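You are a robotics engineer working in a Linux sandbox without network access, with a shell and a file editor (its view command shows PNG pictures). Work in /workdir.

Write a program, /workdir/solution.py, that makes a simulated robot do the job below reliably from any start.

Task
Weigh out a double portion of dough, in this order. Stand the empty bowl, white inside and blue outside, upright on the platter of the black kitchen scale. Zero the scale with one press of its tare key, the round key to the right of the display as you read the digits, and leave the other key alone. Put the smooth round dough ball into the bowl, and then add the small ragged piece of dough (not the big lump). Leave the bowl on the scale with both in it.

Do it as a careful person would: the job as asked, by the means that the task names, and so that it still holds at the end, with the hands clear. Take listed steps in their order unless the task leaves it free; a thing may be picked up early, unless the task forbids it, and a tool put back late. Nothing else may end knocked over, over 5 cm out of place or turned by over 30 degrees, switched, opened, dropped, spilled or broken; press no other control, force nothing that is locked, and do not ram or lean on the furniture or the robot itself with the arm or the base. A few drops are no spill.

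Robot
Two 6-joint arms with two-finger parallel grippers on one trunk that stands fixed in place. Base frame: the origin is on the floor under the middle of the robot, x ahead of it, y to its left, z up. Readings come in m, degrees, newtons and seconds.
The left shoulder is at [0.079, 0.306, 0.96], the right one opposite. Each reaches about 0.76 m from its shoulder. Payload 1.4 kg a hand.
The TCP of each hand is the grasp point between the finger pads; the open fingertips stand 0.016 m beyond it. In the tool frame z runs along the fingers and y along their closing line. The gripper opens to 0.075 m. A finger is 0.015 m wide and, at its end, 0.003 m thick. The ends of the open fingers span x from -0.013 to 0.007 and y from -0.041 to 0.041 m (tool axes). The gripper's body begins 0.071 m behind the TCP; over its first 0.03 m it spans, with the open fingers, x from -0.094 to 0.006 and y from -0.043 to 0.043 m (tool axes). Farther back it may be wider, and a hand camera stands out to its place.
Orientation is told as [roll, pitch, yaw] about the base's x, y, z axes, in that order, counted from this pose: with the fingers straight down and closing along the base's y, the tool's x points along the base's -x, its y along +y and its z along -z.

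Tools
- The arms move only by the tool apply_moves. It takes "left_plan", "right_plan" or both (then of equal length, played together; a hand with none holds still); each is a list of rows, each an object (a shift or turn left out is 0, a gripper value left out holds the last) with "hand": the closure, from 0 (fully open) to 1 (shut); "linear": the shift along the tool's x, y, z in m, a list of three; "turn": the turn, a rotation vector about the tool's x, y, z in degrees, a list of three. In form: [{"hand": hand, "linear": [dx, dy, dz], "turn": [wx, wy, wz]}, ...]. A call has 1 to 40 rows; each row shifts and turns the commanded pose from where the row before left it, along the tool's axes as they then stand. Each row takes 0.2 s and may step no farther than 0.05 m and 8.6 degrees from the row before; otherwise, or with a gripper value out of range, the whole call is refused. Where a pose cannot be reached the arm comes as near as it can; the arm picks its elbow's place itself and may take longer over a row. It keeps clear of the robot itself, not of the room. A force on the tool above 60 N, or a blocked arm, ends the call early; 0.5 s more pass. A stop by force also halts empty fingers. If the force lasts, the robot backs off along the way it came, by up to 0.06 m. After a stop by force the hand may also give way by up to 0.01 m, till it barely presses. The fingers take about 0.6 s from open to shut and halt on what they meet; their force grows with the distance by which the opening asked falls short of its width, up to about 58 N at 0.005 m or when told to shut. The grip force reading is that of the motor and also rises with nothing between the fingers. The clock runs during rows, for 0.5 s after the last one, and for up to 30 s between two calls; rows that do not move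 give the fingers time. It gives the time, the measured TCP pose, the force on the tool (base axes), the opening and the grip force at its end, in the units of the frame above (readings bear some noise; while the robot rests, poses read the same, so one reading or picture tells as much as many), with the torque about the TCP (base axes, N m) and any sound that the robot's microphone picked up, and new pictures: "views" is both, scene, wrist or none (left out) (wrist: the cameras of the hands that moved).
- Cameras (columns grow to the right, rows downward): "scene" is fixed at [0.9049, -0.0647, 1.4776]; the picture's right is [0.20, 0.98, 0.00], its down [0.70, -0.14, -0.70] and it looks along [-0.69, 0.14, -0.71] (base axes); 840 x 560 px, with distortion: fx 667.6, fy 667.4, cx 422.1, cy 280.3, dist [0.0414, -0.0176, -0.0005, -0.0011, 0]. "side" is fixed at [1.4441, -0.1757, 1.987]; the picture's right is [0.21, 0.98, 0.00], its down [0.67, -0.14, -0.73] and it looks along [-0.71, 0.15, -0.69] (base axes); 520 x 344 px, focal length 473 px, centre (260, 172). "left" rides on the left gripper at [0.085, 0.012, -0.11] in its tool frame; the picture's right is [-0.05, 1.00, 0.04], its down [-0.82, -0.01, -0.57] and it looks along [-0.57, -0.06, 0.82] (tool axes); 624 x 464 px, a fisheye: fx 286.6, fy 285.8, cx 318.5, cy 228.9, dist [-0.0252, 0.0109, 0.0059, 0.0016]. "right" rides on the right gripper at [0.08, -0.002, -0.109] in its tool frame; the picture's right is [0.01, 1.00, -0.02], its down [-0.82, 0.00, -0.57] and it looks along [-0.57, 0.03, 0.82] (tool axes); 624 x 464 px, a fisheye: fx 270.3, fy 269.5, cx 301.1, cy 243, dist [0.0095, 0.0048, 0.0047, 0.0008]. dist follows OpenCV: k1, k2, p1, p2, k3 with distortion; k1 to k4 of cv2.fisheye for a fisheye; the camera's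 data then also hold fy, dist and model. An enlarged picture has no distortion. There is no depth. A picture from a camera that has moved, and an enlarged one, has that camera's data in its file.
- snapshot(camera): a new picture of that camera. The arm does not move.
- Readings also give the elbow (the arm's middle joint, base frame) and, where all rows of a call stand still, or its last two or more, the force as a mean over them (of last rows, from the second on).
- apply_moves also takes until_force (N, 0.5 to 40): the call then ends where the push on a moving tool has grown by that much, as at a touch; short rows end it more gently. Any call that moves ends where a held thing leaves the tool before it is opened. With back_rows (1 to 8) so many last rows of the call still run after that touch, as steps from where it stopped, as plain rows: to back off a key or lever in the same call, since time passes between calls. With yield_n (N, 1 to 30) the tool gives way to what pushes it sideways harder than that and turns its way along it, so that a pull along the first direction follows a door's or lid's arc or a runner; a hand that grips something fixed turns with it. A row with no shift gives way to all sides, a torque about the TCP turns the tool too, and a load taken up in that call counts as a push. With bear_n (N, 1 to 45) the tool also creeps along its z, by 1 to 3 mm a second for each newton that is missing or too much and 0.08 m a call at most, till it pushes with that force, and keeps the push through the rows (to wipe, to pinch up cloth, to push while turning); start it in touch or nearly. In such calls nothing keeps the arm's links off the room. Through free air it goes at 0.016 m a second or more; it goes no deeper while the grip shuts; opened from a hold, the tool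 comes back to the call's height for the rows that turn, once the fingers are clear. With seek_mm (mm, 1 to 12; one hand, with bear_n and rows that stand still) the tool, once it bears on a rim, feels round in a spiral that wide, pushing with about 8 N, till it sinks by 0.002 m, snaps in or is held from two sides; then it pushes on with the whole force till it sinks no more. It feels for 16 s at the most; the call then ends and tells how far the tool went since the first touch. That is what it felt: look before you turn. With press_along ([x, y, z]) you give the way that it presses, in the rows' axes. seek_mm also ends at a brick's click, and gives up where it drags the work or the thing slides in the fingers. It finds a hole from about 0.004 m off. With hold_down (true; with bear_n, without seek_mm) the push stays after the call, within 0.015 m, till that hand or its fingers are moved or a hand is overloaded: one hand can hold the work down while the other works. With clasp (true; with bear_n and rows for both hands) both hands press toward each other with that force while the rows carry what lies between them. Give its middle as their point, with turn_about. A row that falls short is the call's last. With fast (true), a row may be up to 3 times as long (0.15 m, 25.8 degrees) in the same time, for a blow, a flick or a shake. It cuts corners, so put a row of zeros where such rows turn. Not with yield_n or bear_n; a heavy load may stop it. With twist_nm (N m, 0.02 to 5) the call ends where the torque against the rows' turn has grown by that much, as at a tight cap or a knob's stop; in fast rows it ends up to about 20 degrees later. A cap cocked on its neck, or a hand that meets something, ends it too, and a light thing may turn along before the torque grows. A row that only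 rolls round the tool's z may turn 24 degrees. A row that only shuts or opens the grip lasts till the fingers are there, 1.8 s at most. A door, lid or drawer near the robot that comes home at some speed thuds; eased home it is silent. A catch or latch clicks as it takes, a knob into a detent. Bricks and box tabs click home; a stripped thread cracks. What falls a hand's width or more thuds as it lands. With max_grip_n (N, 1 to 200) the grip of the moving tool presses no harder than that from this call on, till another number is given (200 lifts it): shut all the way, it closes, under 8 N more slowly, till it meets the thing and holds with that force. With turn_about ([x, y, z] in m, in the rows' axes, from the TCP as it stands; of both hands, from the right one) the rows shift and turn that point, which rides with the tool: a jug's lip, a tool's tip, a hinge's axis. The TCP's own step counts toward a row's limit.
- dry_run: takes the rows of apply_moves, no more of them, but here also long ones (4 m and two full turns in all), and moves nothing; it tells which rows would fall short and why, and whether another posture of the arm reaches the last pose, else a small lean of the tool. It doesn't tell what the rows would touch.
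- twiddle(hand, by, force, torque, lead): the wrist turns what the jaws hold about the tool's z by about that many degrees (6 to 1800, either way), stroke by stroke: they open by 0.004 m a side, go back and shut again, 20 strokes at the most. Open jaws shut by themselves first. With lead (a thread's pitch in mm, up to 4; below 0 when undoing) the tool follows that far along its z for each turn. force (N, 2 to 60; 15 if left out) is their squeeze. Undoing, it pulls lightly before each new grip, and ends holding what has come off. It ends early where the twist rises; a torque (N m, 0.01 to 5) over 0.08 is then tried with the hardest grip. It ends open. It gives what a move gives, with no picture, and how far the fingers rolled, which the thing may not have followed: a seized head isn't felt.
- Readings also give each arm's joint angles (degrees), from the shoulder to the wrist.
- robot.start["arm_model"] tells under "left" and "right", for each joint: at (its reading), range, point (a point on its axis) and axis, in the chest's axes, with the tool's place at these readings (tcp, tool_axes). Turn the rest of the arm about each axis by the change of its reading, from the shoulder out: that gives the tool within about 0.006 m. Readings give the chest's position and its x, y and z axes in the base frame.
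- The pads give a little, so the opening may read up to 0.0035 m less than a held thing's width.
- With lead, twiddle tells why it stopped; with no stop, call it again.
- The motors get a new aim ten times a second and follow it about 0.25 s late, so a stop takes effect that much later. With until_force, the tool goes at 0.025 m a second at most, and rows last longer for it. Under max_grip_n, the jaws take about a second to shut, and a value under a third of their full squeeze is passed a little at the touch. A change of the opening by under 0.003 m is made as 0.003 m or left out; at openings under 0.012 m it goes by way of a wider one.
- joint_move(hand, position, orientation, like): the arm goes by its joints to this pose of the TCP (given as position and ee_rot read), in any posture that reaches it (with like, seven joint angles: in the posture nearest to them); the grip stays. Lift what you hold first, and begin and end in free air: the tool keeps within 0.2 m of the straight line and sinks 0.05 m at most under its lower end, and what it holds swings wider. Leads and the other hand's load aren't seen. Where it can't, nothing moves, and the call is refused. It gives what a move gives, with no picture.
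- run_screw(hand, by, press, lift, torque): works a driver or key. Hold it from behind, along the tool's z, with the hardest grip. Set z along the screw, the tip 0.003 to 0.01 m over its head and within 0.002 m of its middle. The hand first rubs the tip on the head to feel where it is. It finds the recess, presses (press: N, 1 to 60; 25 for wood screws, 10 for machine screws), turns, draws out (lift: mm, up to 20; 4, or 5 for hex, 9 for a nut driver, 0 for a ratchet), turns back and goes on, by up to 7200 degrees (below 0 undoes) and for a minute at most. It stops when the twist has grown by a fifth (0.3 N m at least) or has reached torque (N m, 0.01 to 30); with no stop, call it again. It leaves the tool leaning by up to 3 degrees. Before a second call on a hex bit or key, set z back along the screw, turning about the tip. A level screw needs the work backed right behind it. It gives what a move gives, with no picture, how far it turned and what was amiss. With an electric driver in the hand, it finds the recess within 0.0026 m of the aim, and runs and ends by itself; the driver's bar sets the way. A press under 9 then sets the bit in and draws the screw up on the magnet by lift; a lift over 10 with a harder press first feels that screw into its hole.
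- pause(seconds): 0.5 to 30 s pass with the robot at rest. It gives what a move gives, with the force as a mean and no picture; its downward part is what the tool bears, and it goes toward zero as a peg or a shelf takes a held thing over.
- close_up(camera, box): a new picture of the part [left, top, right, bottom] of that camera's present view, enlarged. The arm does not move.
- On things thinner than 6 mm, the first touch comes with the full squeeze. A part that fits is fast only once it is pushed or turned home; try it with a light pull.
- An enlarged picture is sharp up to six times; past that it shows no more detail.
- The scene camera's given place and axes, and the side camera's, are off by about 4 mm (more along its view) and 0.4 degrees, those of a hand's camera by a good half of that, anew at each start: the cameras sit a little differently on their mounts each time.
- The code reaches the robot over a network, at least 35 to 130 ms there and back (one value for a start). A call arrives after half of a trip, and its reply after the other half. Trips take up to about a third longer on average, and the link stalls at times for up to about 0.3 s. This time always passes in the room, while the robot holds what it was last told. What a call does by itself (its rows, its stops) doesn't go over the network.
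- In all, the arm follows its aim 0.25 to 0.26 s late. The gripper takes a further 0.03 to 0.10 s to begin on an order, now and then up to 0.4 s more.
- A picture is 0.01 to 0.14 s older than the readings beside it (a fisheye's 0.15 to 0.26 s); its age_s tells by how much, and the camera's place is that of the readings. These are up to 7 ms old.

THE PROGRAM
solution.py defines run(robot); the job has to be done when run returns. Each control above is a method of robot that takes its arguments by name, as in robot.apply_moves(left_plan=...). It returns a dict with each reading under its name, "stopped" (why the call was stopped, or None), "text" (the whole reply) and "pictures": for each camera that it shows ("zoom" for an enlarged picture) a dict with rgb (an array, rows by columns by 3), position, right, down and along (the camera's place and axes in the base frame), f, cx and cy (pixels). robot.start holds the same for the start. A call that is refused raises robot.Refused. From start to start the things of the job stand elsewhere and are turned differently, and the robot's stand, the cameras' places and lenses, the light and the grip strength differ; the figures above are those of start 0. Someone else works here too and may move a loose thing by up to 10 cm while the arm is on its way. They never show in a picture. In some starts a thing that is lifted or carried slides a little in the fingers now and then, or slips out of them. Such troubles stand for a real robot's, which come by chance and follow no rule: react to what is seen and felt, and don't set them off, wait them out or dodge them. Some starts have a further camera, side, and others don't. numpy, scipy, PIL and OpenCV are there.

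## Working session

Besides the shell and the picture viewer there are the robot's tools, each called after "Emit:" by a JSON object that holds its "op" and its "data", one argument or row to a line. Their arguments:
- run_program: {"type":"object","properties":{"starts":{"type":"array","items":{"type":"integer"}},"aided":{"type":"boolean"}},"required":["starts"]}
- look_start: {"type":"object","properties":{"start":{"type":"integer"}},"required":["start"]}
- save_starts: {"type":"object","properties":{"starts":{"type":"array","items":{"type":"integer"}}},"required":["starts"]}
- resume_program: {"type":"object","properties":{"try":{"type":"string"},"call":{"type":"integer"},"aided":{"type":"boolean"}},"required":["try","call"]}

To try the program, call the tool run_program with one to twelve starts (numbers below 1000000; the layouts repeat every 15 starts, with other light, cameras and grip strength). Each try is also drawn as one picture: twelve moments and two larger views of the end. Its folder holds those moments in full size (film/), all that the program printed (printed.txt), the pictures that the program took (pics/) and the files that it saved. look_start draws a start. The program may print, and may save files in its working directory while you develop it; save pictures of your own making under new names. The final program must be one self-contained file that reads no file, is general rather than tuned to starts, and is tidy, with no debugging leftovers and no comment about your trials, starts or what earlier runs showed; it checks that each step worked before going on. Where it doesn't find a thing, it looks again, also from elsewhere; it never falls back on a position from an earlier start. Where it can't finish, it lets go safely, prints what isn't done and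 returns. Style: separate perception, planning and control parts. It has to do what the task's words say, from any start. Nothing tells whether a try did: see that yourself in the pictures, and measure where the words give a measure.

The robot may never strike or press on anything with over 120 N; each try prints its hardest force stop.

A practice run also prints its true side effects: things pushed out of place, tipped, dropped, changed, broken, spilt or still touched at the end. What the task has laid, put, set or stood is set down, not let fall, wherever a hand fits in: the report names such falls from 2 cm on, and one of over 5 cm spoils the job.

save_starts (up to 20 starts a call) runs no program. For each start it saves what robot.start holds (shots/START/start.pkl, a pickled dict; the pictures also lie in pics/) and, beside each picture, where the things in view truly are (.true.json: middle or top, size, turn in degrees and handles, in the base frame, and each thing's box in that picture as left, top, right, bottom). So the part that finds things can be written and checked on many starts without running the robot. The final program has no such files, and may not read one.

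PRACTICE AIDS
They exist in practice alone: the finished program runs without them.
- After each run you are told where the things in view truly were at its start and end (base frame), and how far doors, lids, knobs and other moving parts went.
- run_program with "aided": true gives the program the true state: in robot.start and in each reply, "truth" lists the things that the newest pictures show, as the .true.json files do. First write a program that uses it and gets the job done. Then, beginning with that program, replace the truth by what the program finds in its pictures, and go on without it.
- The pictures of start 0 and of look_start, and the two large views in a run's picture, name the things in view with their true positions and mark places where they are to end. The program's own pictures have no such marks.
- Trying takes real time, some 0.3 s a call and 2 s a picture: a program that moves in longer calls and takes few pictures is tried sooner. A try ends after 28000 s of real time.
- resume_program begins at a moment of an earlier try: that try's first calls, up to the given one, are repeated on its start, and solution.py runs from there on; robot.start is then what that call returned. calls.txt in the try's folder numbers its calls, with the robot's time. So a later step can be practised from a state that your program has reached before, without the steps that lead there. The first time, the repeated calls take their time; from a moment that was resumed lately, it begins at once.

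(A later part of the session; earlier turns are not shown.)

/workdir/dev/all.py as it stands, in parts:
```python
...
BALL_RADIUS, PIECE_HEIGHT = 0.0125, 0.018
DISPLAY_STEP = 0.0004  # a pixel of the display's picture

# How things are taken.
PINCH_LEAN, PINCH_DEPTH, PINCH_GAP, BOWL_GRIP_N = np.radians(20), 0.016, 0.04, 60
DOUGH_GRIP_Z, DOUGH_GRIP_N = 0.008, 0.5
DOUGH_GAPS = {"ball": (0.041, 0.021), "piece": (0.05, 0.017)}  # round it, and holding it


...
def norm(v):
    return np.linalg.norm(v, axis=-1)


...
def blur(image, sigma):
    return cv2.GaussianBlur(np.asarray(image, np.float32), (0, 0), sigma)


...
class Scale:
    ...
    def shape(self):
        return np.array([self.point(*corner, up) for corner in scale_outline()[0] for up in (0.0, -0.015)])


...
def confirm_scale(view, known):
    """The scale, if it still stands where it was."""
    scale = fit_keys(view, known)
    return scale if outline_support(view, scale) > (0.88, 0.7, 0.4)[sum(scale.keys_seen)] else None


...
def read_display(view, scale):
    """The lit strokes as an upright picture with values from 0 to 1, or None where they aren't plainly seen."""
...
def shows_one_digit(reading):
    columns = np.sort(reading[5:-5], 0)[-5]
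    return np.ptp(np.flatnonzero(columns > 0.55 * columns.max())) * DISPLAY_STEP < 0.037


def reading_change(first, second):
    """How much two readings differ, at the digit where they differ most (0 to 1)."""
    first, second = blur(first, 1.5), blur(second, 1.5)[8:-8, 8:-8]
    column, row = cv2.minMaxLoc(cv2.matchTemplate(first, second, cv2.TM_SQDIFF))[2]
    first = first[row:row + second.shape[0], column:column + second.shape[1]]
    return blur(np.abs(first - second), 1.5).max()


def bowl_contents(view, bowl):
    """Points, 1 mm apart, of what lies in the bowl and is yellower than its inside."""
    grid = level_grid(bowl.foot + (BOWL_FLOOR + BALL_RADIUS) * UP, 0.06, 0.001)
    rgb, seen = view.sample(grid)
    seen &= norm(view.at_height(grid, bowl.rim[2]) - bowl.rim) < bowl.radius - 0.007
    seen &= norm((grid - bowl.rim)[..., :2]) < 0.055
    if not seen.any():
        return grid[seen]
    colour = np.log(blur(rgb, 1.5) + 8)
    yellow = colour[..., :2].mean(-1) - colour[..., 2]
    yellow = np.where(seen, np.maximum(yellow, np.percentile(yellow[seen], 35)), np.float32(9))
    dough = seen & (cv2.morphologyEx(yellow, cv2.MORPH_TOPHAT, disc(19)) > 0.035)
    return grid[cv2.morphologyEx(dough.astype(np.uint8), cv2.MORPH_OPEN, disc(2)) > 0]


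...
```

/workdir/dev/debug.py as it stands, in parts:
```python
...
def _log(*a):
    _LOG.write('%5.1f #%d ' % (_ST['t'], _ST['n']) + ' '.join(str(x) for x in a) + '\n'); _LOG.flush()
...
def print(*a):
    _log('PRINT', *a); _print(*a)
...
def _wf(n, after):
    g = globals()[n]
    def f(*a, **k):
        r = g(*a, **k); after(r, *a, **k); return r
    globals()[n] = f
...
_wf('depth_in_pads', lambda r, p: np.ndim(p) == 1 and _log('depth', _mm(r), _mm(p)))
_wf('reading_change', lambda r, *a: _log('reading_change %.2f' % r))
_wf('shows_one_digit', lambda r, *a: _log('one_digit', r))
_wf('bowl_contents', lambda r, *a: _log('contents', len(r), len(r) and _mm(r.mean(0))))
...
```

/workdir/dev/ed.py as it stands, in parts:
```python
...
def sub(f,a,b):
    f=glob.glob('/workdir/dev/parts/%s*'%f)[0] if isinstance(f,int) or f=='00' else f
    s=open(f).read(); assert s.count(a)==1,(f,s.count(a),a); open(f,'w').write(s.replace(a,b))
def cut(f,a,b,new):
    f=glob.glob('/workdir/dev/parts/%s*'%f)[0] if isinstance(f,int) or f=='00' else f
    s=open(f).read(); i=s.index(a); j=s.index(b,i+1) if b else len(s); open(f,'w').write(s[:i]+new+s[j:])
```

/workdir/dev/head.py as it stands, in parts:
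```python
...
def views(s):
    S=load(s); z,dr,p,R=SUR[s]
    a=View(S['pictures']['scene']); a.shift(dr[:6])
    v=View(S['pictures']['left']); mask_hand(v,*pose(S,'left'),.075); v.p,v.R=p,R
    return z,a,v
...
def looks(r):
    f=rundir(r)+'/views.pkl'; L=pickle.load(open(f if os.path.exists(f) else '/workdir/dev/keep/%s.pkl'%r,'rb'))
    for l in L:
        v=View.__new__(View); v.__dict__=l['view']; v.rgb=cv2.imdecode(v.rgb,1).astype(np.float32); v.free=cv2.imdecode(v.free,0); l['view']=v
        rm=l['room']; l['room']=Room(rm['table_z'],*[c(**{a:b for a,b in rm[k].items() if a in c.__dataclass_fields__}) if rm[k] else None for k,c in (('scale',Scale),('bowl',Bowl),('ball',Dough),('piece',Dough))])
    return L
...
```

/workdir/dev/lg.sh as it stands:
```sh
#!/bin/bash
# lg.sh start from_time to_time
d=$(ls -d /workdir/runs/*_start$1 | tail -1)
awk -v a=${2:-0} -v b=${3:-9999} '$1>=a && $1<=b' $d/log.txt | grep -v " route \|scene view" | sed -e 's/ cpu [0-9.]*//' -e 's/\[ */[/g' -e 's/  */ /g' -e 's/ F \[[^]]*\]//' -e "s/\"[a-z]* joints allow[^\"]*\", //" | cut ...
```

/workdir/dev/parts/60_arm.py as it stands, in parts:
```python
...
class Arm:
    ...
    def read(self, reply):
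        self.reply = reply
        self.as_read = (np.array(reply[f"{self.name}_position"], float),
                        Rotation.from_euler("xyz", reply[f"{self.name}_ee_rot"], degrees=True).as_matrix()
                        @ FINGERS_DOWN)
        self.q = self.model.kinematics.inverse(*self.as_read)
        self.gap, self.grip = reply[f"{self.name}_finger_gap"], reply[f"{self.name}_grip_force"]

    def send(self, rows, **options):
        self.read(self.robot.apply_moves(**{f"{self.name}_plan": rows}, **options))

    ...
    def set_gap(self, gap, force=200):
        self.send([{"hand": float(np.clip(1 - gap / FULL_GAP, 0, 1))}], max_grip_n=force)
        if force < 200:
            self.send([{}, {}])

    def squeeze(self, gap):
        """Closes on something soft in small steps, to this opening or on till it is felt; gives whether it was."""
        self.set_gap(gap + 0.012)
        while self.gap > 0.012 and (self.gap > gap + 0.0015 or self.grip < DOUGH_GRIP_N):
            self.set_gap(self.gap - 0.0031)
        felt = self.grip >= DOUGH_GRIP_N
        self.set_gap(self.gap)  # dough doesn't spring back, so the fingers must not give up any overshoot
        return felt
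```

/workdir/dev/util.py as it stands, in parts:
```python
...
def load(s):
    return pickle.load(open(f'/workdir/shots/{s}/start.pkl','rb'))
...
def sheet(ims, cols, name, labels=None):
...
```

```bash
cd /workdir/dev; cat st.py head.py; ls ../runs/031_start50 ../runs/031_start50/pics | head -50; sed -n 128,137p ../runs/031_start50/calls.txt | cut -c1-250; python st.py 1 2 50:142.2 50:154.3 50:169.6 50:191
```

```text
from head import *
# st.py scale cols start:time ...
k=float(sys.argv[1]); ims=[];lab=[]; C={}
for a in sys.argv[3:]:
    s,t=a.split(':'); s=int(s) if s.isdigit() else s
    L=C.setdefault(s,None) or looks(s); C[s]=L
    i=int(np.argmin([abs(l['t']-float(t)) for l in L]))
    ims.append(cv2.resize(gam(L[i]['view'].rgb,.7),None,fx=k,fy=k,interpolation=cv2.INTER_AREA)); lab.append('%s #%d'%(a,i))
sheet(ims,int(sys.argv[2]),'a.png',lab)
import glob,sys
exec(compile(''.join(open(f).read() for f in sorted(glob.glob('/workdir/dev/parts/*.py'))),'/workdir/dev/all.py','exec'))
open('/workdir/dev/all.py','w').write(''.join(open(f).read() for f in sorted(glob.glob('/workdir/dev/parts/*.py'))))
cv2.setNumThreads(1)
from core0 import pose, Kin
from util import *
np.set_printoptions(suppress=True,linewidth=200,precision=4)
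def mask_hand(v,P,R,gap):
    for s in (-1,1):
        g=gap/2
        pts=np.array([[x,s*(g+t),z] for x,z,T in [(.007,.016,.003),(-.005,.016,.003),(.007,-.062,.028),(-.09,-.062,.028),(-.09,-.05,.028),(.007,-.05,.028)] for t in (0,T)])
        pts=np.concatenate([pts[:,None]*(1-t)+pts[None]*t for t in (0,.25,.5)]).reshape(-1,3)
        uv=v.project(P+pts@R.T); uv=uv[uv[:,0]>-5000]
        cv2.fillConvexPoly(v.free,cv2.convexHull(uv.astype(np.int32)),0)
    pts=np.array([[x,y,z] for x in (-.094,.006) for y in (-.06,.06) for z in (-.058,-.085,-.13)])
    uv=v.project(P+pts@R.T); uv=uv[uv[:,0]>-5000]
    cv2.fillConvexPoly(v.free,cv2.convexHull(uv.astype(np.int32)),0)
    v.free=cv2.erode(v.free,disc(8))
SUR={**pickle.load(open('/workdir/dev/sur0.pkl','rb')),**pickle.load(open('/workdir/dev/sur1.pkl','rb'))}
def views(s):
    S=load(s); z,dr,p,R=SUR[s]
    a=View(S['pictures']['scene']); a.shift(dr[:6])
    v=View(S['pictures']['left']); mask_hand(v,*pose(S,'left'),.075); v.p,v.R=p,R
    return z,a,v
def rundir(r): return sorted(glob.glob(f'/workdir/runs/*_start{r}'))[-1] if isinstance(r,int) else '/workdir/runs/'+r
def looks(r):
    f=rundir(r)+'/views.pkl'; L=pickle.load(open(f if os.path.exists(f) else '/workdir/dev/keep/%s.pkl'%r,'rb'))
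    for l in L:
        v=View.__new__(View); v.__dict__=l['view']; v.rgb=cv2.imdecode(v.rgb,1).astype(np.float32); v.free=cv2.imdecode(v.free,0); l['view']=v
        rm=l['room']; l['room']=Room(rm['table_z'],*[c(**{a:b for a,b in rm[k].items() if a in c.__dataclass_fields__}) if rm[k] else None for k,c in (('scale',Scale),('bowl',Bowl),('ball',Dough),('piece',Dough))])
    return L
def true_room(s,placed=True):
    T=ltruth(s); z=T['cereal bowl']['foot_top_z'][0]; a=np.radians(T['kitchen scale']['yaw'])
    sc=Scale(np.r_[T['tare key']['centre'][:2],z+KEY_HEIGHT]-KEY_SIDE*heading(a),a)
    c=np.array(T['torn dough piece']['corners'])[:,:2]; ax=np.linalg.eigh(np.cov(c.T))[1][:,1]
    return Room(z,sc,Bowl((sc.platter if placed else np.r_[T['cereal bowl']['centre'][:2],z])+BOWL_HEIGHT*UP,UP,.0745),Dough('ball',np.r_[T['dough ball']['centre'][:2],z+BALL_RADIUS],0,.027,.027),Dough('piece',np.r_[T['torn dough piece']['centre'][:2],z+.009],np.arctan2(ax[1],ax[0]),.046,.028))
def tool_cam(s,h='left',gap=.04):
    S=load(s); P,R=pose(S,h); v=View(S['pictures'][h]); v.p=R.T@(v.p-P); v.R=R.T@v.R; return without_gripper(v,gap)
def all_looks(pat='0*'):
    for d in sorted(glob.glob('/workdir/runs/'+pat)):
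        if os.path.exists(d+'/views.pkl'):
            try: L=looks(os.path.basename(d))
            except Exception: continue
            for i,l in enumerate(L): l['id']='%s/%d'%(os.path.basename(d).replace('_start','s'),i); yield l
def true_scale(l):
    T=l['truth']
    if 'tare key' not in T or 'kitchen scale' not in T: return None
    a=np.radians(T['kitchen scale']['yaw']); return Scale(np.r_[T['tare key']['centre'][:2],l['z']+KEY_HEIGHT]-KEY_SIDE*heading(a),a)
../runs/031_start50:
calls.txt
film
film.png
grip.pkl
joints.pkl
log.txt
pics
printed.txt
solution.py
views.pkl

../runs/031_start50/pics:
000_left.json
000_left.png
000_right.json
000_right.png
000_scene.json
000_scene.png
000_side.json
000_side.png
001_left.json
001_left.png
006_scene.json
006_scene.png
007_scene.json
007_scene.png
012_left.json
012_left.png
022_left.json
022_left.png
035_left.json
035_left.png
048_left.json
048_left.png
068_left.json
068_left.png
072_left.json
072_left.png
078_left.json
078_left.png
095_left.json
095_left.png
100_left.json
100_left.png
104_left.json
104_left.png
105_scene.json
105_scene.png
118_left.json
128 164.2 s apply_moves
129 165.7 s apply_moves
130 167.0 s apply_moves
131 167.1 s dry_run
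132 168.8 s apply_moves
133 169.6 s apply_moves
134 171.7 s dry_run
135 176.4 s apply_moves
136 177.2 s apply_moves
137 178.8 s dry_run
```

View /workdir/view/a.png

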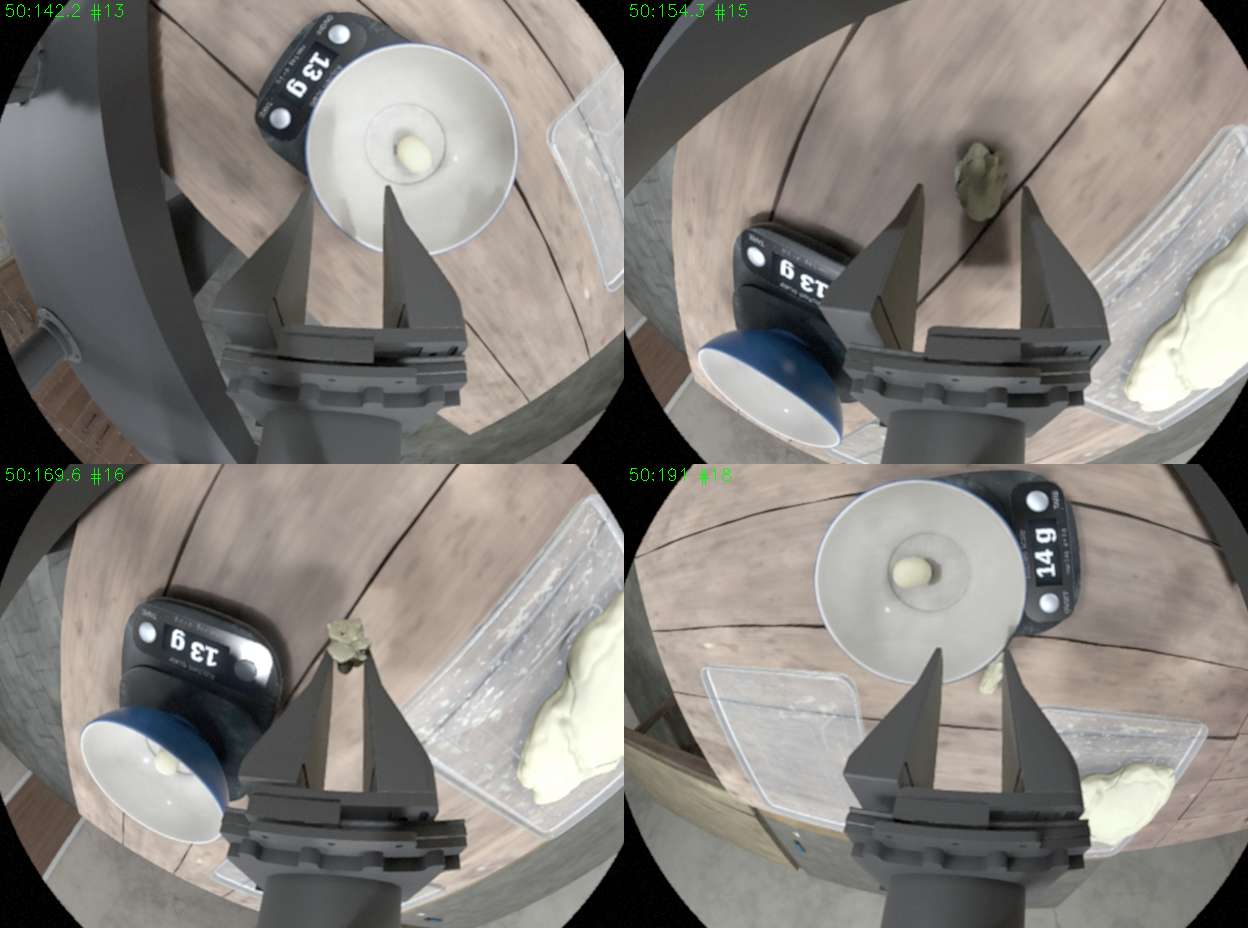

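```bash
cd /workdir/dev; cat > t_hold.py <<'E'
from head import *
import re
for d in sorted(sum([glob.glob('/workdir/runs/'+p) for p in sys.argv[1:]],[])):
    if not os.path.exists(d+'/views.pkl'): continue
    L=looks(os.path.basename(d)); G=pickle.load(open(d+'/grip.pkl','rb'))
    out=[]
    for l in L:
        if 0.008<l['gap']<0.026:
            p,R=l['pose']; T=l['truth']
            dz=l['z']-(T['kitchen scale']['foot_top_z'][0] if 'kitchen scale' in T else l['z'])
            n='dough ball' if l['room'].ball is None else 'torn dough piece'
            g=[x for x in G if x[0]=='left' and abs(x[1]-l['t'])<.01][0]
            if n in T: out.append('%s %s g%.1f f%.1f'%(n[-5:],((np.array(T[n]['centre'])+[0,0,dz]-p)@R*1e3).round().astype(int),l['gap']*1e3,g[3]))
    print(d.split('start')[1],' | '.join(out).replace('  ',' '))
E
python t_hold.py '030*' '031*'
```

```text
Traceback (most recent call last):
  File "/workdir/dev/t_hold.py", line 12, in <module>
    g=[x for x in G if x[0]=='left' and abs(x[1]-l['t'])<.01][0]
      ~~~~~~~~~~~~~~~~~~~~~~~~~~~~~~~~~~~~~~~~~~~~~~~~~~~~~~~^^^
IndexError: list index out of range
```

```bash
cd /workdir/dev; sed -i "s/g=\[x for x in G if x\[0\]=='left' and abs(x\[1\]-l\['t'\])<.01\]\[0\]/g=min(G,key=lambda x:abs(x[1]-l['t']))/; s/if 0.008<l\['gap'\]<0.026:/if 0.008<l['gap']<0.026 and l['room'].bowl:/" t_hold.py; python t_hold.py '030*' '031*' | sed 's/\[ */[/g; s/  */ /g'
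```

```text
25 ball [3 1 9] g19.0 f0.7 | ball [4 3 9] g19.0 f1.1 | piece [-1 1 13] g17.5 f0.4 | piece [0 1 12] g17.5 f0.4
28 ball [1 0 10] g19.5 f0.4 | ball [0 0 11] g19.5 f0.2 | piece [-4 1 10] g17.7 f0.5 | piece [-4 0 9] g17.7 f0.1
31 ball [-2 1 5] g15.8 f0.7 | ball [-2 1 7] g15.8 f1.0 | piece [0 1 14] g18.7 f0.7 | piece [0 2 15] g18.7 f0.7
32 ball [2 3 7] g19.5 f0.7 | ball [3 1 7] g19.5 f0.6 | piece [-4 1 10] g16.9 f0.9 | piece [-2 1 10] g16.9 f0.3
34 ball [3 1 9] g19.4 f0.0 | ball [2 1 8] g19.4 f0.4 | piece [4 2 13] g14.8 f1.3 | piece [4 0 11] g14.6 f0.9
35 ball [5 0 10] g21.7 f0.4 | ball [4 0 10] g21.7 f0.2 | piece [-2 -2 10] g15.2 f1.1 | piece [-1 -1 10] g15.2 f0.6
36 ball [0 3 9] g22.0 f0.4 | ball [0 2 9] g22.0 f0.7 | piece [-8 -1 11] g16.3 f0.5 | piece [-5 2 11] g16.3 f0.7
37 ball [-2 2 12] g17.6 f0.5 | ball [0 2 13] g17.6 f0.8 | piece [-1 1 12] g15.3 f0.8 | piece [2 -2 12] g15.3 f1.2
38 ball [-4 -1 8] g19.0 f0.6 | ball [-4 -3 8] g19.0 f0.0 | piece [2 -3 11] g17.4 f0.8 | piece [5 -1 12] g17.4 f0.1
39 ball [6 3 9] g18.9 f1.1 | ball [6 5 8] g18.9 f0.5 | piece [-1 7 11] g17.0 f0.7 | piece [4 4 11] g17.0 f0.4
40 ball [-3 6 7] g22.3 f0.0 | ball [-1 5 8] g22.3 f0.9 | piece [-5 6 10] g15.8 f0.7 | piece [1 1 9] g15.8 f0.2
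41 ball [0 0 9] g19.7 f0.9 | ball [-1 -1 10] g19.7 f0.7 | piece [-2 -1 10] g14.2 f0.9 | piece [-3 0 10] g14.2 f0.3
30 
43 ball [-9 1 4] g13.4 f1.2 | ball [-8 2 6] g13.4 f1.2 | piece [-6 0 11] g16.2 f0.7 | piece [-2 1 11] g16.2 f0.7
45 
46 ball [-2 0 9] g19.0 f0.5 | ball [0 0 8] g19.0 f0.7 | piece [-1 -2 11] g17.2 f0.5 | piece [0 -3 13] g17.2 f0.9
47 ball [-1 0 4] g17.7 f1.0 | ball [-1 1 5] g17.7 f0.7 | piece [-6 -2 8] g16.1 f0.2 | piece [-5 -1 9] g16.1 f0.7
49 ball [-2 0 8] g18.7 f0.3 | ball [-1 -1 8] g18.7 f0.7 | piece [-4 -2 10] g12.2 f1.2 | piece [-3 0 13] g12.2 f1.3
50 ball [2 -1 11] g21.6 f0.4 | ball [2 -1 9] g21.6 f0.4 | piece [4 -1 29] g15.3 f0.2 | piece [-51 97 126] g15.3 f0.1
51 ball [1 0 9] g19.2 f0.3 | ball [2 0 9] g19.2 f1.0 | piece [-5 -1 10] g17.5 f0.3 | piece [-6 -2 11] g17.5 f0.5
52 ball [2 0 14] g19.3 f0.2 | ball [2 0 13] g19.3 f0.4 | piece [-2 2 19] g16.5 f0.4 | piece [-2 2 20] g16.5 f0.6
53 ball [-5 1 6] g22.3 f0.4 | ball [-5 0 6] g22.3 f0.1 | piece [-1 -1 11] g16.6 f1.1 | piece [0 -1 12] g16.6 f0.9
54 ball [2 1 8] g19.5 f0.9 | ball [3 0 8] g19.5 f0.7 | piece [-2 1 11] g17.7 f0.8 | piece [-1 0 11] g17.7 f0.0
55 ball [-2 2 6] g18.4 f0.7 | ball [-1 3 7] g18.4 f0.2 | piece [1 2 14] g14.9 f0.8 | piece [4 1 14] g14.9 f0.6
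```

```bash
cd /workdir; ls runs | tr '\n' ' ' | cut -c1-900; grep -l "max_grip_n" dev/e*.py; for f in dev/e[5-8].py; do echo "## $f"; tail -30 $f | cut -c1-160; done | head -90
```

```text
002_start0 003_start18 004_start10 004_start14 004_start2 005_start10 005_start14 005_start2 006_start0 010_start10 010_start2 011_start10 012_start10 012_start14 012_start2 012_start21 012_start3 012_start5 013_start10 014_start10 015_start10 015_start14 015_start2 015_start21 015_start3 015_start5 016_start5 017_start10 018_start2 019_start10 020_start1 020_start12 020_start3 020_start4 020_start7 020_start8 021_start1 021_start10 021_start11 021_start13 021_start2 021_start3 021_start5 021_start6 021_start7 021_start9 022_start83 023_start14 023_start19 023_start26 023_start27 023_start29 023_start33 023_start42 023_start44 024_start0 024_start15 024_start29 024_start44 025_start0 026_start0 027_start0 028_start0 029_start16 029_start17 029_start20 029_start22 029_start23 029_start24 029_start25 029_start29 029_start44 029_start48 029_start59 029_start74 030_start25 030_start28 030_st
## dev/e5.py
                arm.follow([q], [0.004])
                arm.settle(q, 0.002)
        finally:
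            room.ball = ball

    def free_ball(self):
        arm = self.left
        lower = 0.0
        for _ in range(8):
            with contextlib.suppress(NoRoom):
                return self.planner(arm).dough_grasp(self.room.ball, arm.q)
            before = self.room.ball.middle
            self.roll_ball(lower)
            arm.set_gap(DOUGH_GAPS["ball"][0])
            self.look_over(arm, "ball")
            lower += 0.0015 * (norm(self.room.ball.middle - before) < 0.004)

    def take_dough(self, kind):''')
sub(70,'''        lookout = arm.q
''','''        if kind == "ball":
            self.free_ball()
        lookout = arm.q
''')
sub('debug.py',"'put_dough', 'press_key')","'put_dough', 'press_key', 'roll_ball', 'look_over')")
sub('debug.py',"_sink = Arm.sink","""def _fo(r, t, s, path, *a):
    if _ST.get('step') == 'roll_ball':
        p, R = s.pose; _log('  at tip', _mm(p + R @ [-.005, 0, TIP_Z] - [0, 0, _ST['job'].table.z]), 'miss', _mm(p - s.model.pose(path[-1])[0]), 'F', s.reply[s.
_wrap(Arm, 'follow', _fo)
_sink = Arm.sink""")
sub('debug.py',"pose=s.pose, gap","pose=s.pose, q=s.q, offsets=s.model.offsets, cam=(s.camera.p, s.camera.R), gap")
## dev/e6.py


import pickle
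def run(robot):
    arm=Arm(robot,'left'); K=arm.model.kinematics; arm.relax()
    rng=np.random.default_rng(1); out=[]
    for gap,n in ((0.0,350),(0.03,350)):
        arm.set_gap(gap); k=0; pts=hand_shape(gap,arm.camera); tip=np.array([0,0,TIP_Z])
        while k<n:
            pitch=rng.uniform(30,92); yaw=rng.uniform(-50,50); spin=rng.uniform(-125,125); z=rng.uniform(.715,.76); y=rng.choice([.28,.335])
            R=rot(2,np.radians(yaw))@rot(1,np.radians(pitch))@FINGERS_DOWN@rot(2,np.radians(spin))
            W=(pts[:,:3]-tip)@R.T
            if (W[:,2]-pts[:,3]).min()+z<.705: continue
            if (beam_distance(W+[(.145,.13,.11)[k%3],y,z])-pts[:,3]).min()<0: continue
            P=np.array([[x,y,z] for x in np.linspace(.165,.07,10)])-R@tip
            q=K.inverse(P,np.array([R]*10))
            if K.margin(q).min()<0.0: continue
            R2=turn_between(R[:,2],unit(R[:,2]-UP))@R
            up=K.inverse(P[0]+[.1,0,.04],R2)
            if K.margin(up)<0: continue
            aims=np.r_[np.linspace(arm.aim,up,8),np.linspace(up,q[0],4)[1:],q[-1:]]
            t=robot.dry_run(left_plan=arm.rows_through(aims))['text']
            m=re.search(r'short by ([\d.]+)',t)
            if not m: continue
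            xs=np.arange(4,-17,-1)*.001+float(m[1]); P2=P[-1]+xs[:,None]*[1,0,0]
            aims=np.r_[aims[:-1],K.inverse(P2,np.array([R]*len(xs)))]
            t2=robot.dry_run(left_plan=arm.rows_through(aims))['text']; m2=re.search(r"short: rows? (\d+)",t2)
            i=int(m2[1])-11 if m2 else 99
            out.append(dict(gap=gap,pitch=pitch,yaw=yaw,spin=spin,R=R,end=P[-1]+R@tip,text=t,i=i,fine=P2[0]-[(i-.5)*.001,0,0])); k+=1
    pickle.dump(out,open('guard.pkl','wb'))
## dev/e7.py


import pickle
def run(robot):
    arm=Arm(robot,'left'); K=arm.model.kinematics; arm.relax()
    rng=np.random.default_rng(1); out=[]; arm.set_gap(0.)
    while len(out)<120:
        last=np.radians(rng.uniform(225,275)); w=np.array([rng.uniform(.11,.135),rng.uniform(.02,.1),1.0]); pan=np.arctan2(w[1]-.3,w[0]-.06)
        R=rot(2,pan)@rot(1,last)@rot(0,np.radians(rng.uniform(-50,50)))@rot(2,np.radians(rng.uniform(-115,115)))
        P=w+R@K.WRIST_TO_TCP-np.arange(28)[:,None]*.003*UP
        q=K.inverse(P,np.array([R]*28))
        ok=K.margin(q)>0
        if not ok[6:24].all(): continue
        q=q[ok]; P=P[ok]
        sh=hand_shape(0,arm.camera)
        if (beam_distance(P[-1]+.02*UP+sh[:,:3]@R.T)-sh[:,3]).min()<0.005: continue
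        t=robot.dry_run(left_plan=arm.rows_through(np.r_[np.linspace(arm.aim,q[0],12),q[1:]]))['text']; m=re.search(r"short: rows? (\d+)",t)
        i=int(m[1])-11 if m else 99
        out.append(dict(i=i,q=q[np.clip(i,0,len(q)-1)],t=t))
    pickle.dump(out,open('guard.pkl','wb'))
## dev/e8.py


def run(robot):
    job=Job(robot); job.survey(); arm=job.left; room=job.room
    b=np.array(_T['dough ball']['centre']); room.ball=Dough('ball',np.r_[b[:2],room.table_z+BALL_RADIUS],0,.027,.027)
    for v in job.views_of(arm,surroundings(room.ball.middle,.03),.2,3): job.find('ball',v,b)
```

```bash
cd /workdir; cat > solution.py <<'E'
import numpy as np
def run(robot):
    def show(tag,r):
        t=[x for x in r.get('truth') or [] if 'piece' in x['name']]
        print(tag, r['time_s'], r['left_finger_gap'], r['left_grip_force'], r['stopped'], t and t[0]['centre'], np.round(r['left_position'],3))
    show('pre',robot.apply_moves(left_plan=[{'hand':1-.031/.075}]))
    for f in (1,2,3):
        show(f,robot.apply_moves(left_plan=[{'hand':1}],max_grip_n=f))
        for k in range(3): show(' w',robot.apply_moves(left_plan=[{}]*5))
    show('lift',robot.apply_moves(left_plan=[{'linear':[0,0,-.005]}]*3,views='wrist'))
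    for k in range(2): show(' w',robot.pause(seconds=10))
    show('down',robot.apply_moves(left_plan=[{'linear':[0,0,.005]}]*3))
    show('open',robot.apply_moves(left_plan=[{'hand':.4}]))
    show('lift',robot.apply_moves(left_plan=[{'linear':[0,0,-.01]}]*3,views='wrist'))
E
```

```text
(no output)
```

Emit:
{"op": "resume_program", "data": {
  "try": "031_start50",
  "call": 124,
  "aided": true
}}

```text
start 50: the program ran to its end; ended at 203 s after 19 calls; force stops 0; side effects: none; picture: runs/032_start50/film.png
truly, at the start (base frame, m): cereal bowl middle [0.481, -0.076, 0.758], turned -134.0 degrees; scale platter top [0.375, 0.173, 0.751], turned -129.0 degrees; tare key middle [0.265, 0.201, 0.744], slid to -0.0 (shut 0.0, open 0.002); dough ball middle [0.176, 0.33, 0.736]; torn dough piece middle [0.258, 0.386, 0.731]; power key middle [0.324, 0.275, 0.744], slid to -0.0 (shut 0.0, open 0.002); kitchen scale middle [0.352, 0.192, 0.737], turned -129.0 degrees; dough lump middle [0.445, 0.595, 0.749]; dough tray middle [0.47, 0.575, 0.732], turned 127.0 degrees
truly, at the end (base frame, m): cereal bowl middle [0.373, 0.173, 0.785], turned -85.0 degrees; scale platter top [0.375, 0.174, 0.751], turned -129.0 degrees; tare key middle [0.265, 0.201, 0.744], slid to -0.0 (shut 0.0, open 0.002); dough ball middle [0.378, 0.166, 0.772]; torn dough piece middle [0.263, 0.388, 0.742]; power key middle [0.324, 0.275, 0.744], slid to -0.0 (shut 0.0, open 0.002); kitchen scale middle [0.352, 0.192, 0.737], turned -129.0 degrees; dough lump middle [0.445, 0.595, 0.749]; dough tray middle [0.47, 0.575, 0.732], turned 127.0 degrees
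truly, parts that move: tare key slides from 0 (shut) to 2 (open) mm: -0 at the start, -0 to 1.5 on the way, -0 at the end; power key slides from 0 (shut) to 2 (open) mm: -0 at the start, -0 to -0 on the way, -0 at the end
pre 159.8 0.0306 0.0 None [0.258, 0.386, 0.731] [0.255 0.386 0.743]
1 160.9 0.0201 1.4 None [0.258, 0.385, 0.732] [0.255 0.386 0.743]
 w 162.5 0.0198 0.8 None [0.258, 0.385, 0.732] [0.255 0.386 0.743]
 w 164.1 0.0162 1.2 None [0.258, 0.385, 0.733] [0.255 0.387 0.743]
 w 165.6 0.0162 0.9 None [0.258, 0.385, 0.733] [0.255 0.387 0.743]
2 166.4 0.0126 2.7 None [0.258, 0.385, 0.733] [0.255 0.386 0.743]
 w 168.0 0.0123 2.1 None [0.258, 0.385, 0.734] [0.255 0.386 0.743]
 w 169.5 0.0123 1.6 None [0.258, 0.385, 0.734] [0.255 0.386 0.743]
 w 171.1 0.0123 1.1 None [0.258, 0.385, 0.734] [0.255 0.386 0.743]
3 171.9 0.0096 4.7 None [0.257, 0.385, 0.734] [0.254 0.386 0.743]
 w 173.4 0.0093 3.7 None [0.257, 0.385, 0.734] [0.254 0.386 0.743]
 w 175.0 0.0093 3.3 None [0.257, 0.385, 0.734] [0.254 0.386 0.743]
 w 176.6 0.0093 2.6 None [0.257, 0.385, 0.734] [0.254 0.386 0.743]
lift 177.7 0.009 2.4 None [0.261, 0.386, 0.746] [0.258 0.387 0.755]
 w 188.3 0.009 2.0 None [0.261, 0.386, 0.745] [0.258 0.387 0.755]
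 w 198.9 0.0003 53.0 None [0.262, 0.387, 0.745] [0.259 0.387 0.756]
down 200.0 0.0003 52.9 None [0.263, 0.387, 0.739] [0.26  0.388 0.749]
open 201.6 0.0447 0.0 None [0.263, 0.388, 0.741] [0.26  0.388 0.75 ]
lift 202.8 0.0447 0.0 None [0.263, 0.388, 0.742] [0.26  0.386 0.769]
```

```bash
cd /workdir; cat > solution.py <<'E'
import numpy as np
def run(robot):
    def show(tag,r):
        t=[x for x in r.get('truth') or [] if 'piece' in x['name']]
        print(tag, r['time_s'], r['left_finger_gap'], r['left_grip_force'], r['stopped'], t and ((t[0]['centre']- np.array(r['left_position']))*1e3).round())
    show('pre',robot.apply_moves(left_plan=[{'hand':1-.031/.075}]))
    show('g',robot.apply_moves(left_plan=[{'hand':1-.0125/.075}],max_grip_n=1.5))
    for k in range(2): show(' w',robot.apply_moves(left_plan=[{}]*2))
    for k in range(4): show('lift',robot.apply_moves(left_plan=[{'linear':[-.005,0,-.015]}]*2,views='wrist'))
    for k in range(4): show('side',robot.apply_moves(left_plan=[{'linear':[0,.02*(-1)**k,0],'turn':[0,0,4*(-1)**k]}]*4,views='wrist'))
    for k in range(3): show(' w',robot.pause(seconds=10))
    for k in range(1): show('down',robot.apply_moves(left_plan=[{'linear':[.005,0,.015]}]*8))
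    show('open',robot.apply_moves(left_plan=[{'hand':.6}],max_grip_n=200))
    show('lift',robot.apply_moves(left_plan=[{'linear':[0,0,-.01]}]*3,views='wrist'))
E
```

```text
(no output)
```

Emit:
{"op": "resume_program", "data": {
  "try": "031_start50",
  "call": 124,
  "aided": true
}}

```text
start 50: the program ran to its end; ended at 210 s after 18 calls; force stops 0; side effects: none; picture: runs/033_start50/film.png
truly, at the start (base frame, m): cereal bowl middle [0.481, -0.076, 0.758], turned -134.0 degrees; scale platter top [0.375, 0.173, 0.751], turned -129.0 degrees; tare key middle [0.265, 0.201, 0.744], slid to -0.0 (shut 0.0, open 0.002); dough ball middle [0.176, 0.33, 0.736]; torn dough piece middle [0.258, 0.386, 0.731]; power key middle [0.324, 0.275, 0.744], slid to -0.0 (shut 0.0, open 0.002); kitchen scale middle [0.352, 0.192, 0.737], turned -129.0 degrees; dough lump middle [0.445, 0.595, 0.749]; dough tray middle [0.47, 0.575, 0.732], turned 127.0 degrees
truly, at the end (base frame, m): cereal bowl middle [0.373, 0.173, 0.785], turned -85.0 degrees; scale platter top [0.375, 0.174, 0.751], turned -129.0 degrees; tare key middle [0.265, 0.201, 0.744], slid to -0.0 (shut 0.0, open 0.002); dough ball middle [0.378, 0.166, 0.772]; torn dough piece middle [0.25, 0.389, 0.734]; power key middle [0.324, 0.275, 0.744], slid to -0.0 (shut 0.0, open 0.002); kitchen scale middle [0.352, 0.192, 0.737], turned -129.0 degrees; dough lump middle [0.445, 0.595, 0.749]; dough tray middle [0.47, 0.575, 0.732], turned 127.0 degrees
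truly, parts that move: tare key slides from 0 (shut) to 2 (open) mm: -0 at the start, -0 to -0 on the way, -0 at the end; power key slides from 0 (shut) to 2 (open) mm: -0 at the start, -0 to -0 on the way, -0 at the end
pre 159.8 0.0306 0.0 None [  3.  -0. -12.]
g 161.7 0.0174 1.7 None [  3.  -2. -10.]
 w 162.7 0.0171 1.1 None [  3.  -2. -10.]
 w 164.2 0.0135 1.8 None [  3.  -2. -10.]
lift 165.1 0.0135 1.6 None [  3.  -0. -10.]
lift 166.1 0.0132 1.4 None [  3.   1. -10.]
lift 167.1 0.0132 1.1 None [  3.   0. -11.]
lift 168.1 0.0132 1.1 None [  3.   1. -10.]
side 169.4 0.0132 0.9 None [  3.  -3. -11.]
side 171.2 0.0126 0.6 stopped in row 4 (left hand): the held thing left the tool; the commanded pose is now the measured one [  2.   0. -11.]
side 172.6 0.0126 1.2 None [  3.  -3. -11.]
side 174.0 0.0126 1.1 None [  2.   0. -11.]
 w 184.6 0.0126 0.6 None [  2.   0. -11.]
 w 195.2 0.0126 0.7 None [  2.   0. -11.]
 w 205.7 0.0126 1.0 None [  2.   0. -11.]
down 207.9 0.0126 0.6 None [  4.  -1. -11.]
open 208.9 0.0297 0.1 None [  4.  -3. -16.]
lift 210.0 0.0297 0.0 None [  2.  -1. -41.]
```

```bash
cd /workdir/dev; for d in ../runs/029_* ../runs/03[01]_*; do echo -n "${d##*start}: $(grep contents $d/log.txt | awk '{printf "%s ",$4}')| "; done; echo; cat > t_rd.py <<'E'
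from head import *
ims=[];lab=[]
for d in sorted(sum([glob.glob('/workdir/runs/'+p) for p in sys.argv[1:]],[])):
    if not os.path.exists(d+'/views.pkl'): continue
    for l in looks(os.path.basename(d)):
        if l['step']=='readings':
            sc=confirm_scale(l['view'],l['room'].scale)
            r=sc and read_display(l['view'],sc)
            if r is not None: ims.append(cv2.resize(np.dstack([r*255]*3),None,fx=.6,fy=.6,interpolation=cv2.INTER_AREA).astype(np.uint8)); lab.append('')
sheet(ims,12,'a.png',lab)
E
python t_rd.py '029*' '030*' '031*'
```

```text
16: 377 492 1019 1207 1059 1228 1841 | 17: 0 0 724 1824 | 20: 0 0 450 1816 | 22: 32 348 971 1697 | 23: 0 0 973 1436 | 24: 0 0 744 2264 | 25: 0 | 29: 0 0 354 1846 | 44: 0 0 433 1474 | 48: 0 0 948 1908 | 59: 0 0 869 827 502 947 1364 | 74: 0 0 873 1583 | 25: 0 26 964 1909 | 28: 0 0 256 845 | 31: 0 0 869 2032 | 32: 0 0 505 1746 | 34: 0 0 721 1783 | 35: 0 0 434 2215 | 36: 0 0 497 1552 | 37: 0 0 607 1439 | 38: 0 0 771 2048 | 39: 0 0 807 1607 | 40: 0 0 849 1936 | 41: 0 0 866 1743 | 30: 0 | 43: 0 0 755 1587 | 45: 0 | 46: 631 0 860 1922 | 47: 298 288 795 1724 | 49: 0 0 242 2089 | 50: 0 0 784 901 840 998 | 51: 0 0 759 1884 | 52: 0 70 727 1910 | 53: 0 0 451 1546 | 54: 0 0 807 1836 | 55: 0 0 912 1976 | 
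```

View /workdir/view/a.png

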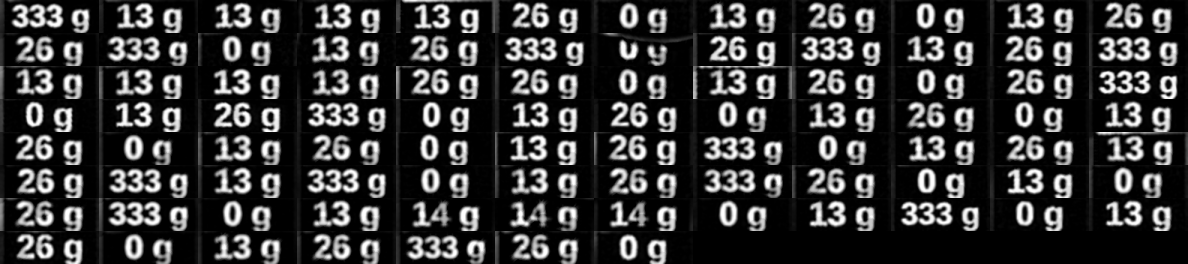

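```bash
cd /workdir/dev; ./lg.sh 30 62 100 | head -30; python st.py .7 3 30:72 30:80 45:90
```

```text
 63.5 #57 look 5 left ok area 0.074 jump [1.7 1. -0.8] tcp [285.1 94.5 133.6]
 63.5 #57 find bowl hand [292.4 170.7 815.9] err [0.4 -6.3 33.9] score 1.00
 63.5 #57 == readings
 63.5 #57 plan look [-18 20 102 68 2 -32] ypr [16 5 0] clear [163 158 159 141 162 74 265 272 215 50]
 68.8 #59 arrived [1.4 1.3 0.4] gap 0.03 0.0
 69.6 #60 look 6 left ok area 0.109 jump [-1.5 1.5 -0.5] tcp [316.1 178.4 179.2]
 69.6 #60 find bowl hand [292. 170.8 815.9] err [-0. -6.2 33.9] score 1.00
 69.6 #60 find scale hand [183.6 214.4 741.9] err [0.6 -6.6 0.9] score 1.97
 69.6 #60 find bowl hand [292.1 170.8 815.9] err [0.1 -6.2 33.9] score 1.00
 69.6 #60 contents 0 0
 69.6 #60 == tare
 69.6 #60 == press_key
 71.5 #61 grip 0.0 44.1
 71.5 #61 plan press the key [-1 23 146 30 17 -40] ypr [43 22 -3] clear [27 28 65 5 25 11 96 19 58 71]
 79.0 #65 arrived [-0.2 -1. 0.4] gap 0.0 44.1
 79.8 #66 look 7 left ok area 0.022 jump [-0.4 0.1 -0.1] tcp [189.7 225. 61.6]
 79.8 #66 find scale hand NONE
 79.8 #66 PRINT Trouble: the scale isn't under the hand.
 79.8 #66 == withdraw
 84.4 #68 arrived [0.8 -1.3 -0.5] gap 0.0 44.6
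 84.4 #68 == search bowl
 84.4 #69 find bowl scene [292.5 170.1 815.9] err [0.5 -6.9 33.9] score 1.00
 84.4 #69 == search scale
 84.4 #70 find scale scene [183.6 214.4 741.9] err [0.6 -6.6 0.9] score 1.97
 84.4 #70 == tare
 84.4 #70 == press_key
 85.5 #71 grip 0.0 44.6
 85.5 #71 plan press the key [-1 23 146 29 17 -40] ypr [42 22 -4] clear [27 28 64 5 25 12 96 20 58 71]
 89.8 #73 arrived [0.6 0.2 0.5] gap 0.0 44.7
 90.6 #74 look 8 left ok area 0.024 jump [-0. 0.1 -0.3] tcp [190.9 226.1 61.6]
```

View /workdir/view/a.png

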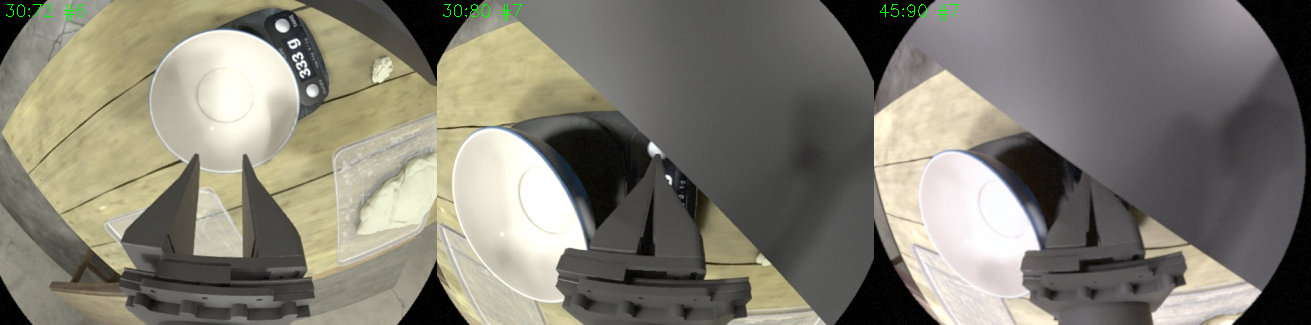

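```bash
cd /workdir/dev; cat ed.py; rm -rf parts_bak3; cp -r parts parts_bak3; cat > e9.py <<'E'
from ed import *
sub('00','''DOUGH_GRIP_Z, DOUGH_GRIP_N = 0.008, 0.5
DOUGH_GAPS = {"ball": (0.041, 0.021), "piece": (0.05, 0.017)}  # round it, and holding it
''','''DOUGH_GRIP_Z, DOUGH_GRIP_N, DOUGH_FELT_N, DOUGH_LEAST_GAP = 0.008, 1.5, 0.45, 0.0125
DOUGH_GAPS = {"ball": (0.041, 0.0175), "piece": (0.05, DOUGH_LEAST_GAP)}  # round it, and holding it
''')
cut(60,'''    def squeeze(self, gap):''','''        return felt
''','''    def mean_grip(self):
        forces = []
        for _ in range(4):
            self.send([{}])
            forces.append(self.grip)
        return np.mean(forces)

    def squeeze(self, gap):
        """Presses lightly on dough, down to this opening if it yields so far; gives whether it is felt."""
        self.set_gap(0.032)
        for least in np.unique([gap, DOUGH_LEAST_GAP])[::-1]:
            self.set_gap(least, DOUGH_GRIP_N)
            if self.mean_grip() > DOUGH_FELT_N:
                return True
        return False
''')
E
python e9.py; tail -25 parts/60_arm.py; python - <<'E'
import pickle,glob,numpy as np
f=[x[3] for d in glob.glob('/workdir/runs/03[01]_*/grip.pkl') for x in pickle.load(open(d,'rb')) if x[2]>.028 and not x[4]]
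f=np.array(f); print(len(f),f.mean(),f.std(),np.percentile(f,[50,90,99,100])); m=f[:len(f)//4*4].reshape(-1,4).mean(1); print(np.percentile(m,[50,90,99,100]))
E
```

```text
import glob
def sub(f,a,b):
    f=glob.glob('/workdir/dev/parts/%s*'%f)[0] if isinstance(f,int) or f=='00' else f
    s=open(f).read(); assert s.count(a)==1,(f,s.count(a),a); open(f,'w').write(s.replace(a,b))
def cut(f,a,b,new):
    f=glob.glob('/workdir/dev/parts/%s*'%f)[0] if isinstance(f,int) or f=='00' else f
    s=open(f).read(); i=s.index(a); j=s.index(b,i+1) if b else len(s); open(f,'w').write(s[:i]+new+s[j:])
            yield now - (p[2] - sunk) if before - now < 0.4 * step else 0.0

    def set_gap(self, gap, force=200):
        self.send([{"hand": float(np.clip(1 - gap / FULL_GAP, 0, 1))}], max_grip_n=force)
        if force < 200:
            self.send([{}, {}])

    def mean_grip(self):
        forces = []
        for _ in range(4):
            self.send([{}])
            forces.append(self.grip)
        return np.mean(forces)

    def squeeze(self, gap):
        """Presses lightly on dough, down to this opening if it yields so far; gives whether it is felt."""
        self.set_gap(0.032)
        for least in np.unique([gap, DOUGH_LEAST_GAP])[::-1]:
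            self.set_gap(least, DOUGH_GRIP_N)
            if self.mean_grip() > DOUGH_FELT_N:
                return True
        return False
        return felt


988 0.06103238866396761 0.07177440875823277 [0.1 0.1 0.2 0.9]
[0.05  0.1   0.15  0.275]
```

```bash
cd /workdir/dev; cat > e9.py <<'E'
from ed import *
sub(60,'''        return False
        return felt
''','''        return False
''')
sub('00','0.008, 1.5, 0.45, 0.0125','0.008, 1.5, 0.4, 0.0125')
cut(35,'def reading_change','def bowl_contents','''def tens_change(first, second):
    """How much two readings differ where a number of two digits has its first (0 to 1)."""
    first, second = blur(first, 1.5), blur(second, 1.5)[8:-8, 8:-8]
    column, row = cv2.minMaxLoc(cv2.matchTemplate(first, second, cv2.TM_SQDIFF))[2]
    first = first[row:row + second.shape[0], column:column + second.shape[1]]
    left, right = np.rint(second.shape[1] / 2 + np.array(TENS_SPAN) / DISPLAY_STEP).astype(int)
    return blur(np.abs(first - second), 1.5)[:, left:right].max()


''')
sub('00','''DISPLAY_STEP = 0.0004  # a pixel of the display's picture
''','''DISPLAY_STEP = 0.0004  # a pixel of the display's picture
TENS_SPAN = (-0.023, -0.014)  # where the tens stand, from the display's middle
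''')
sub(70,'reading_change(','tens_change(')
sub('debug.py',"_wf('reading_change', lambda r, *a: _log('reading_change","_wf('tens_change', lambda r, *a: _log('tens_change")
E
python e9.py; cat > t_tn.py <<'E'
from head import *
R=[]
for d in sorted(sum([glob.glob('/workdir/runs/'+p) for p in sys.argv[1:]],[])):
    if not os.path.exists(d+'/views.pkl'): continue
    log=open(d+'/log.txt').read().split('\n')
    ts=[float(x.split()[0]) for x in log if ' contents ' in x]; tk=[float(x.split()[0]) for x in log if 'one_digit' in x]
    for l in looks(os.path.basename(d)):
        if any(abs(l['t']-t)<.06 for t in ts):
            sc=confirm_scale(l['view'],l['room'].scale); r=sc and read_display(l['view'],sc); T=l['truth']
            if r is None or not tk or l['t']<tk[0]-.1: continue
            n=sum(k in T and norm(np.subtract(T[k]['centre'],T['cereal bowl']['centre']))<.06 for k in ('dough ball','torn dough piece'))
            R.append((n,r,d[-2:],l['t']))
pickle.dump(R,open('rd.pkl','wb'))
for a,b in ((0,0),(0,1),(1,1),(1,2)):
    v=[(tens_change(x[1],y[1]),x[2],y[2]) for x in R for y in R if x[0]==a and y[0]==b and x is not y]
    print(a,b,len(v),np.percentile([x[0] for x in v],[0,1,5,50,95,99,100]).round(2),min(v)[1:],max(v)[1:])
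print([(round(float(tens_change(x[1],y[1])),2)) for x in R for y in R if x[2]==y[2]=='50' and x[0]==y[0]==1])
print([(x[0],x[2]) for x in R if shows_one_digit(x[1])!=(x[0]==0)])
E
python t_tn.py '029*' '030*' '031*'
```

```text
0 0 420 [0.03 0.05 0.06 0.12 0.37 0.48 0.59] ('22', '55') ('44', '38')
0 1 651 [0.65 0.66 0.69 0.83 0.94 0.95 0.95] ('49', '41') ('39', '16')
1 1 930 [0.06 0.08 0.1  0.17 0.28 0.33 0.39] ('43', '53') ('16', '50')
1 2 775 [0.55 0.56 0.58 0.64 0.7  0.72 0.73] ('25', '39') ('32', '28')
[0.0, 0.3, 0.21, 0.15, 0.17, 0.0, 0.24, 0.08, 0.2, 0.24, 0.0, 0.19, 0.15, 0.08, 0.16, 0.0]
[]
```

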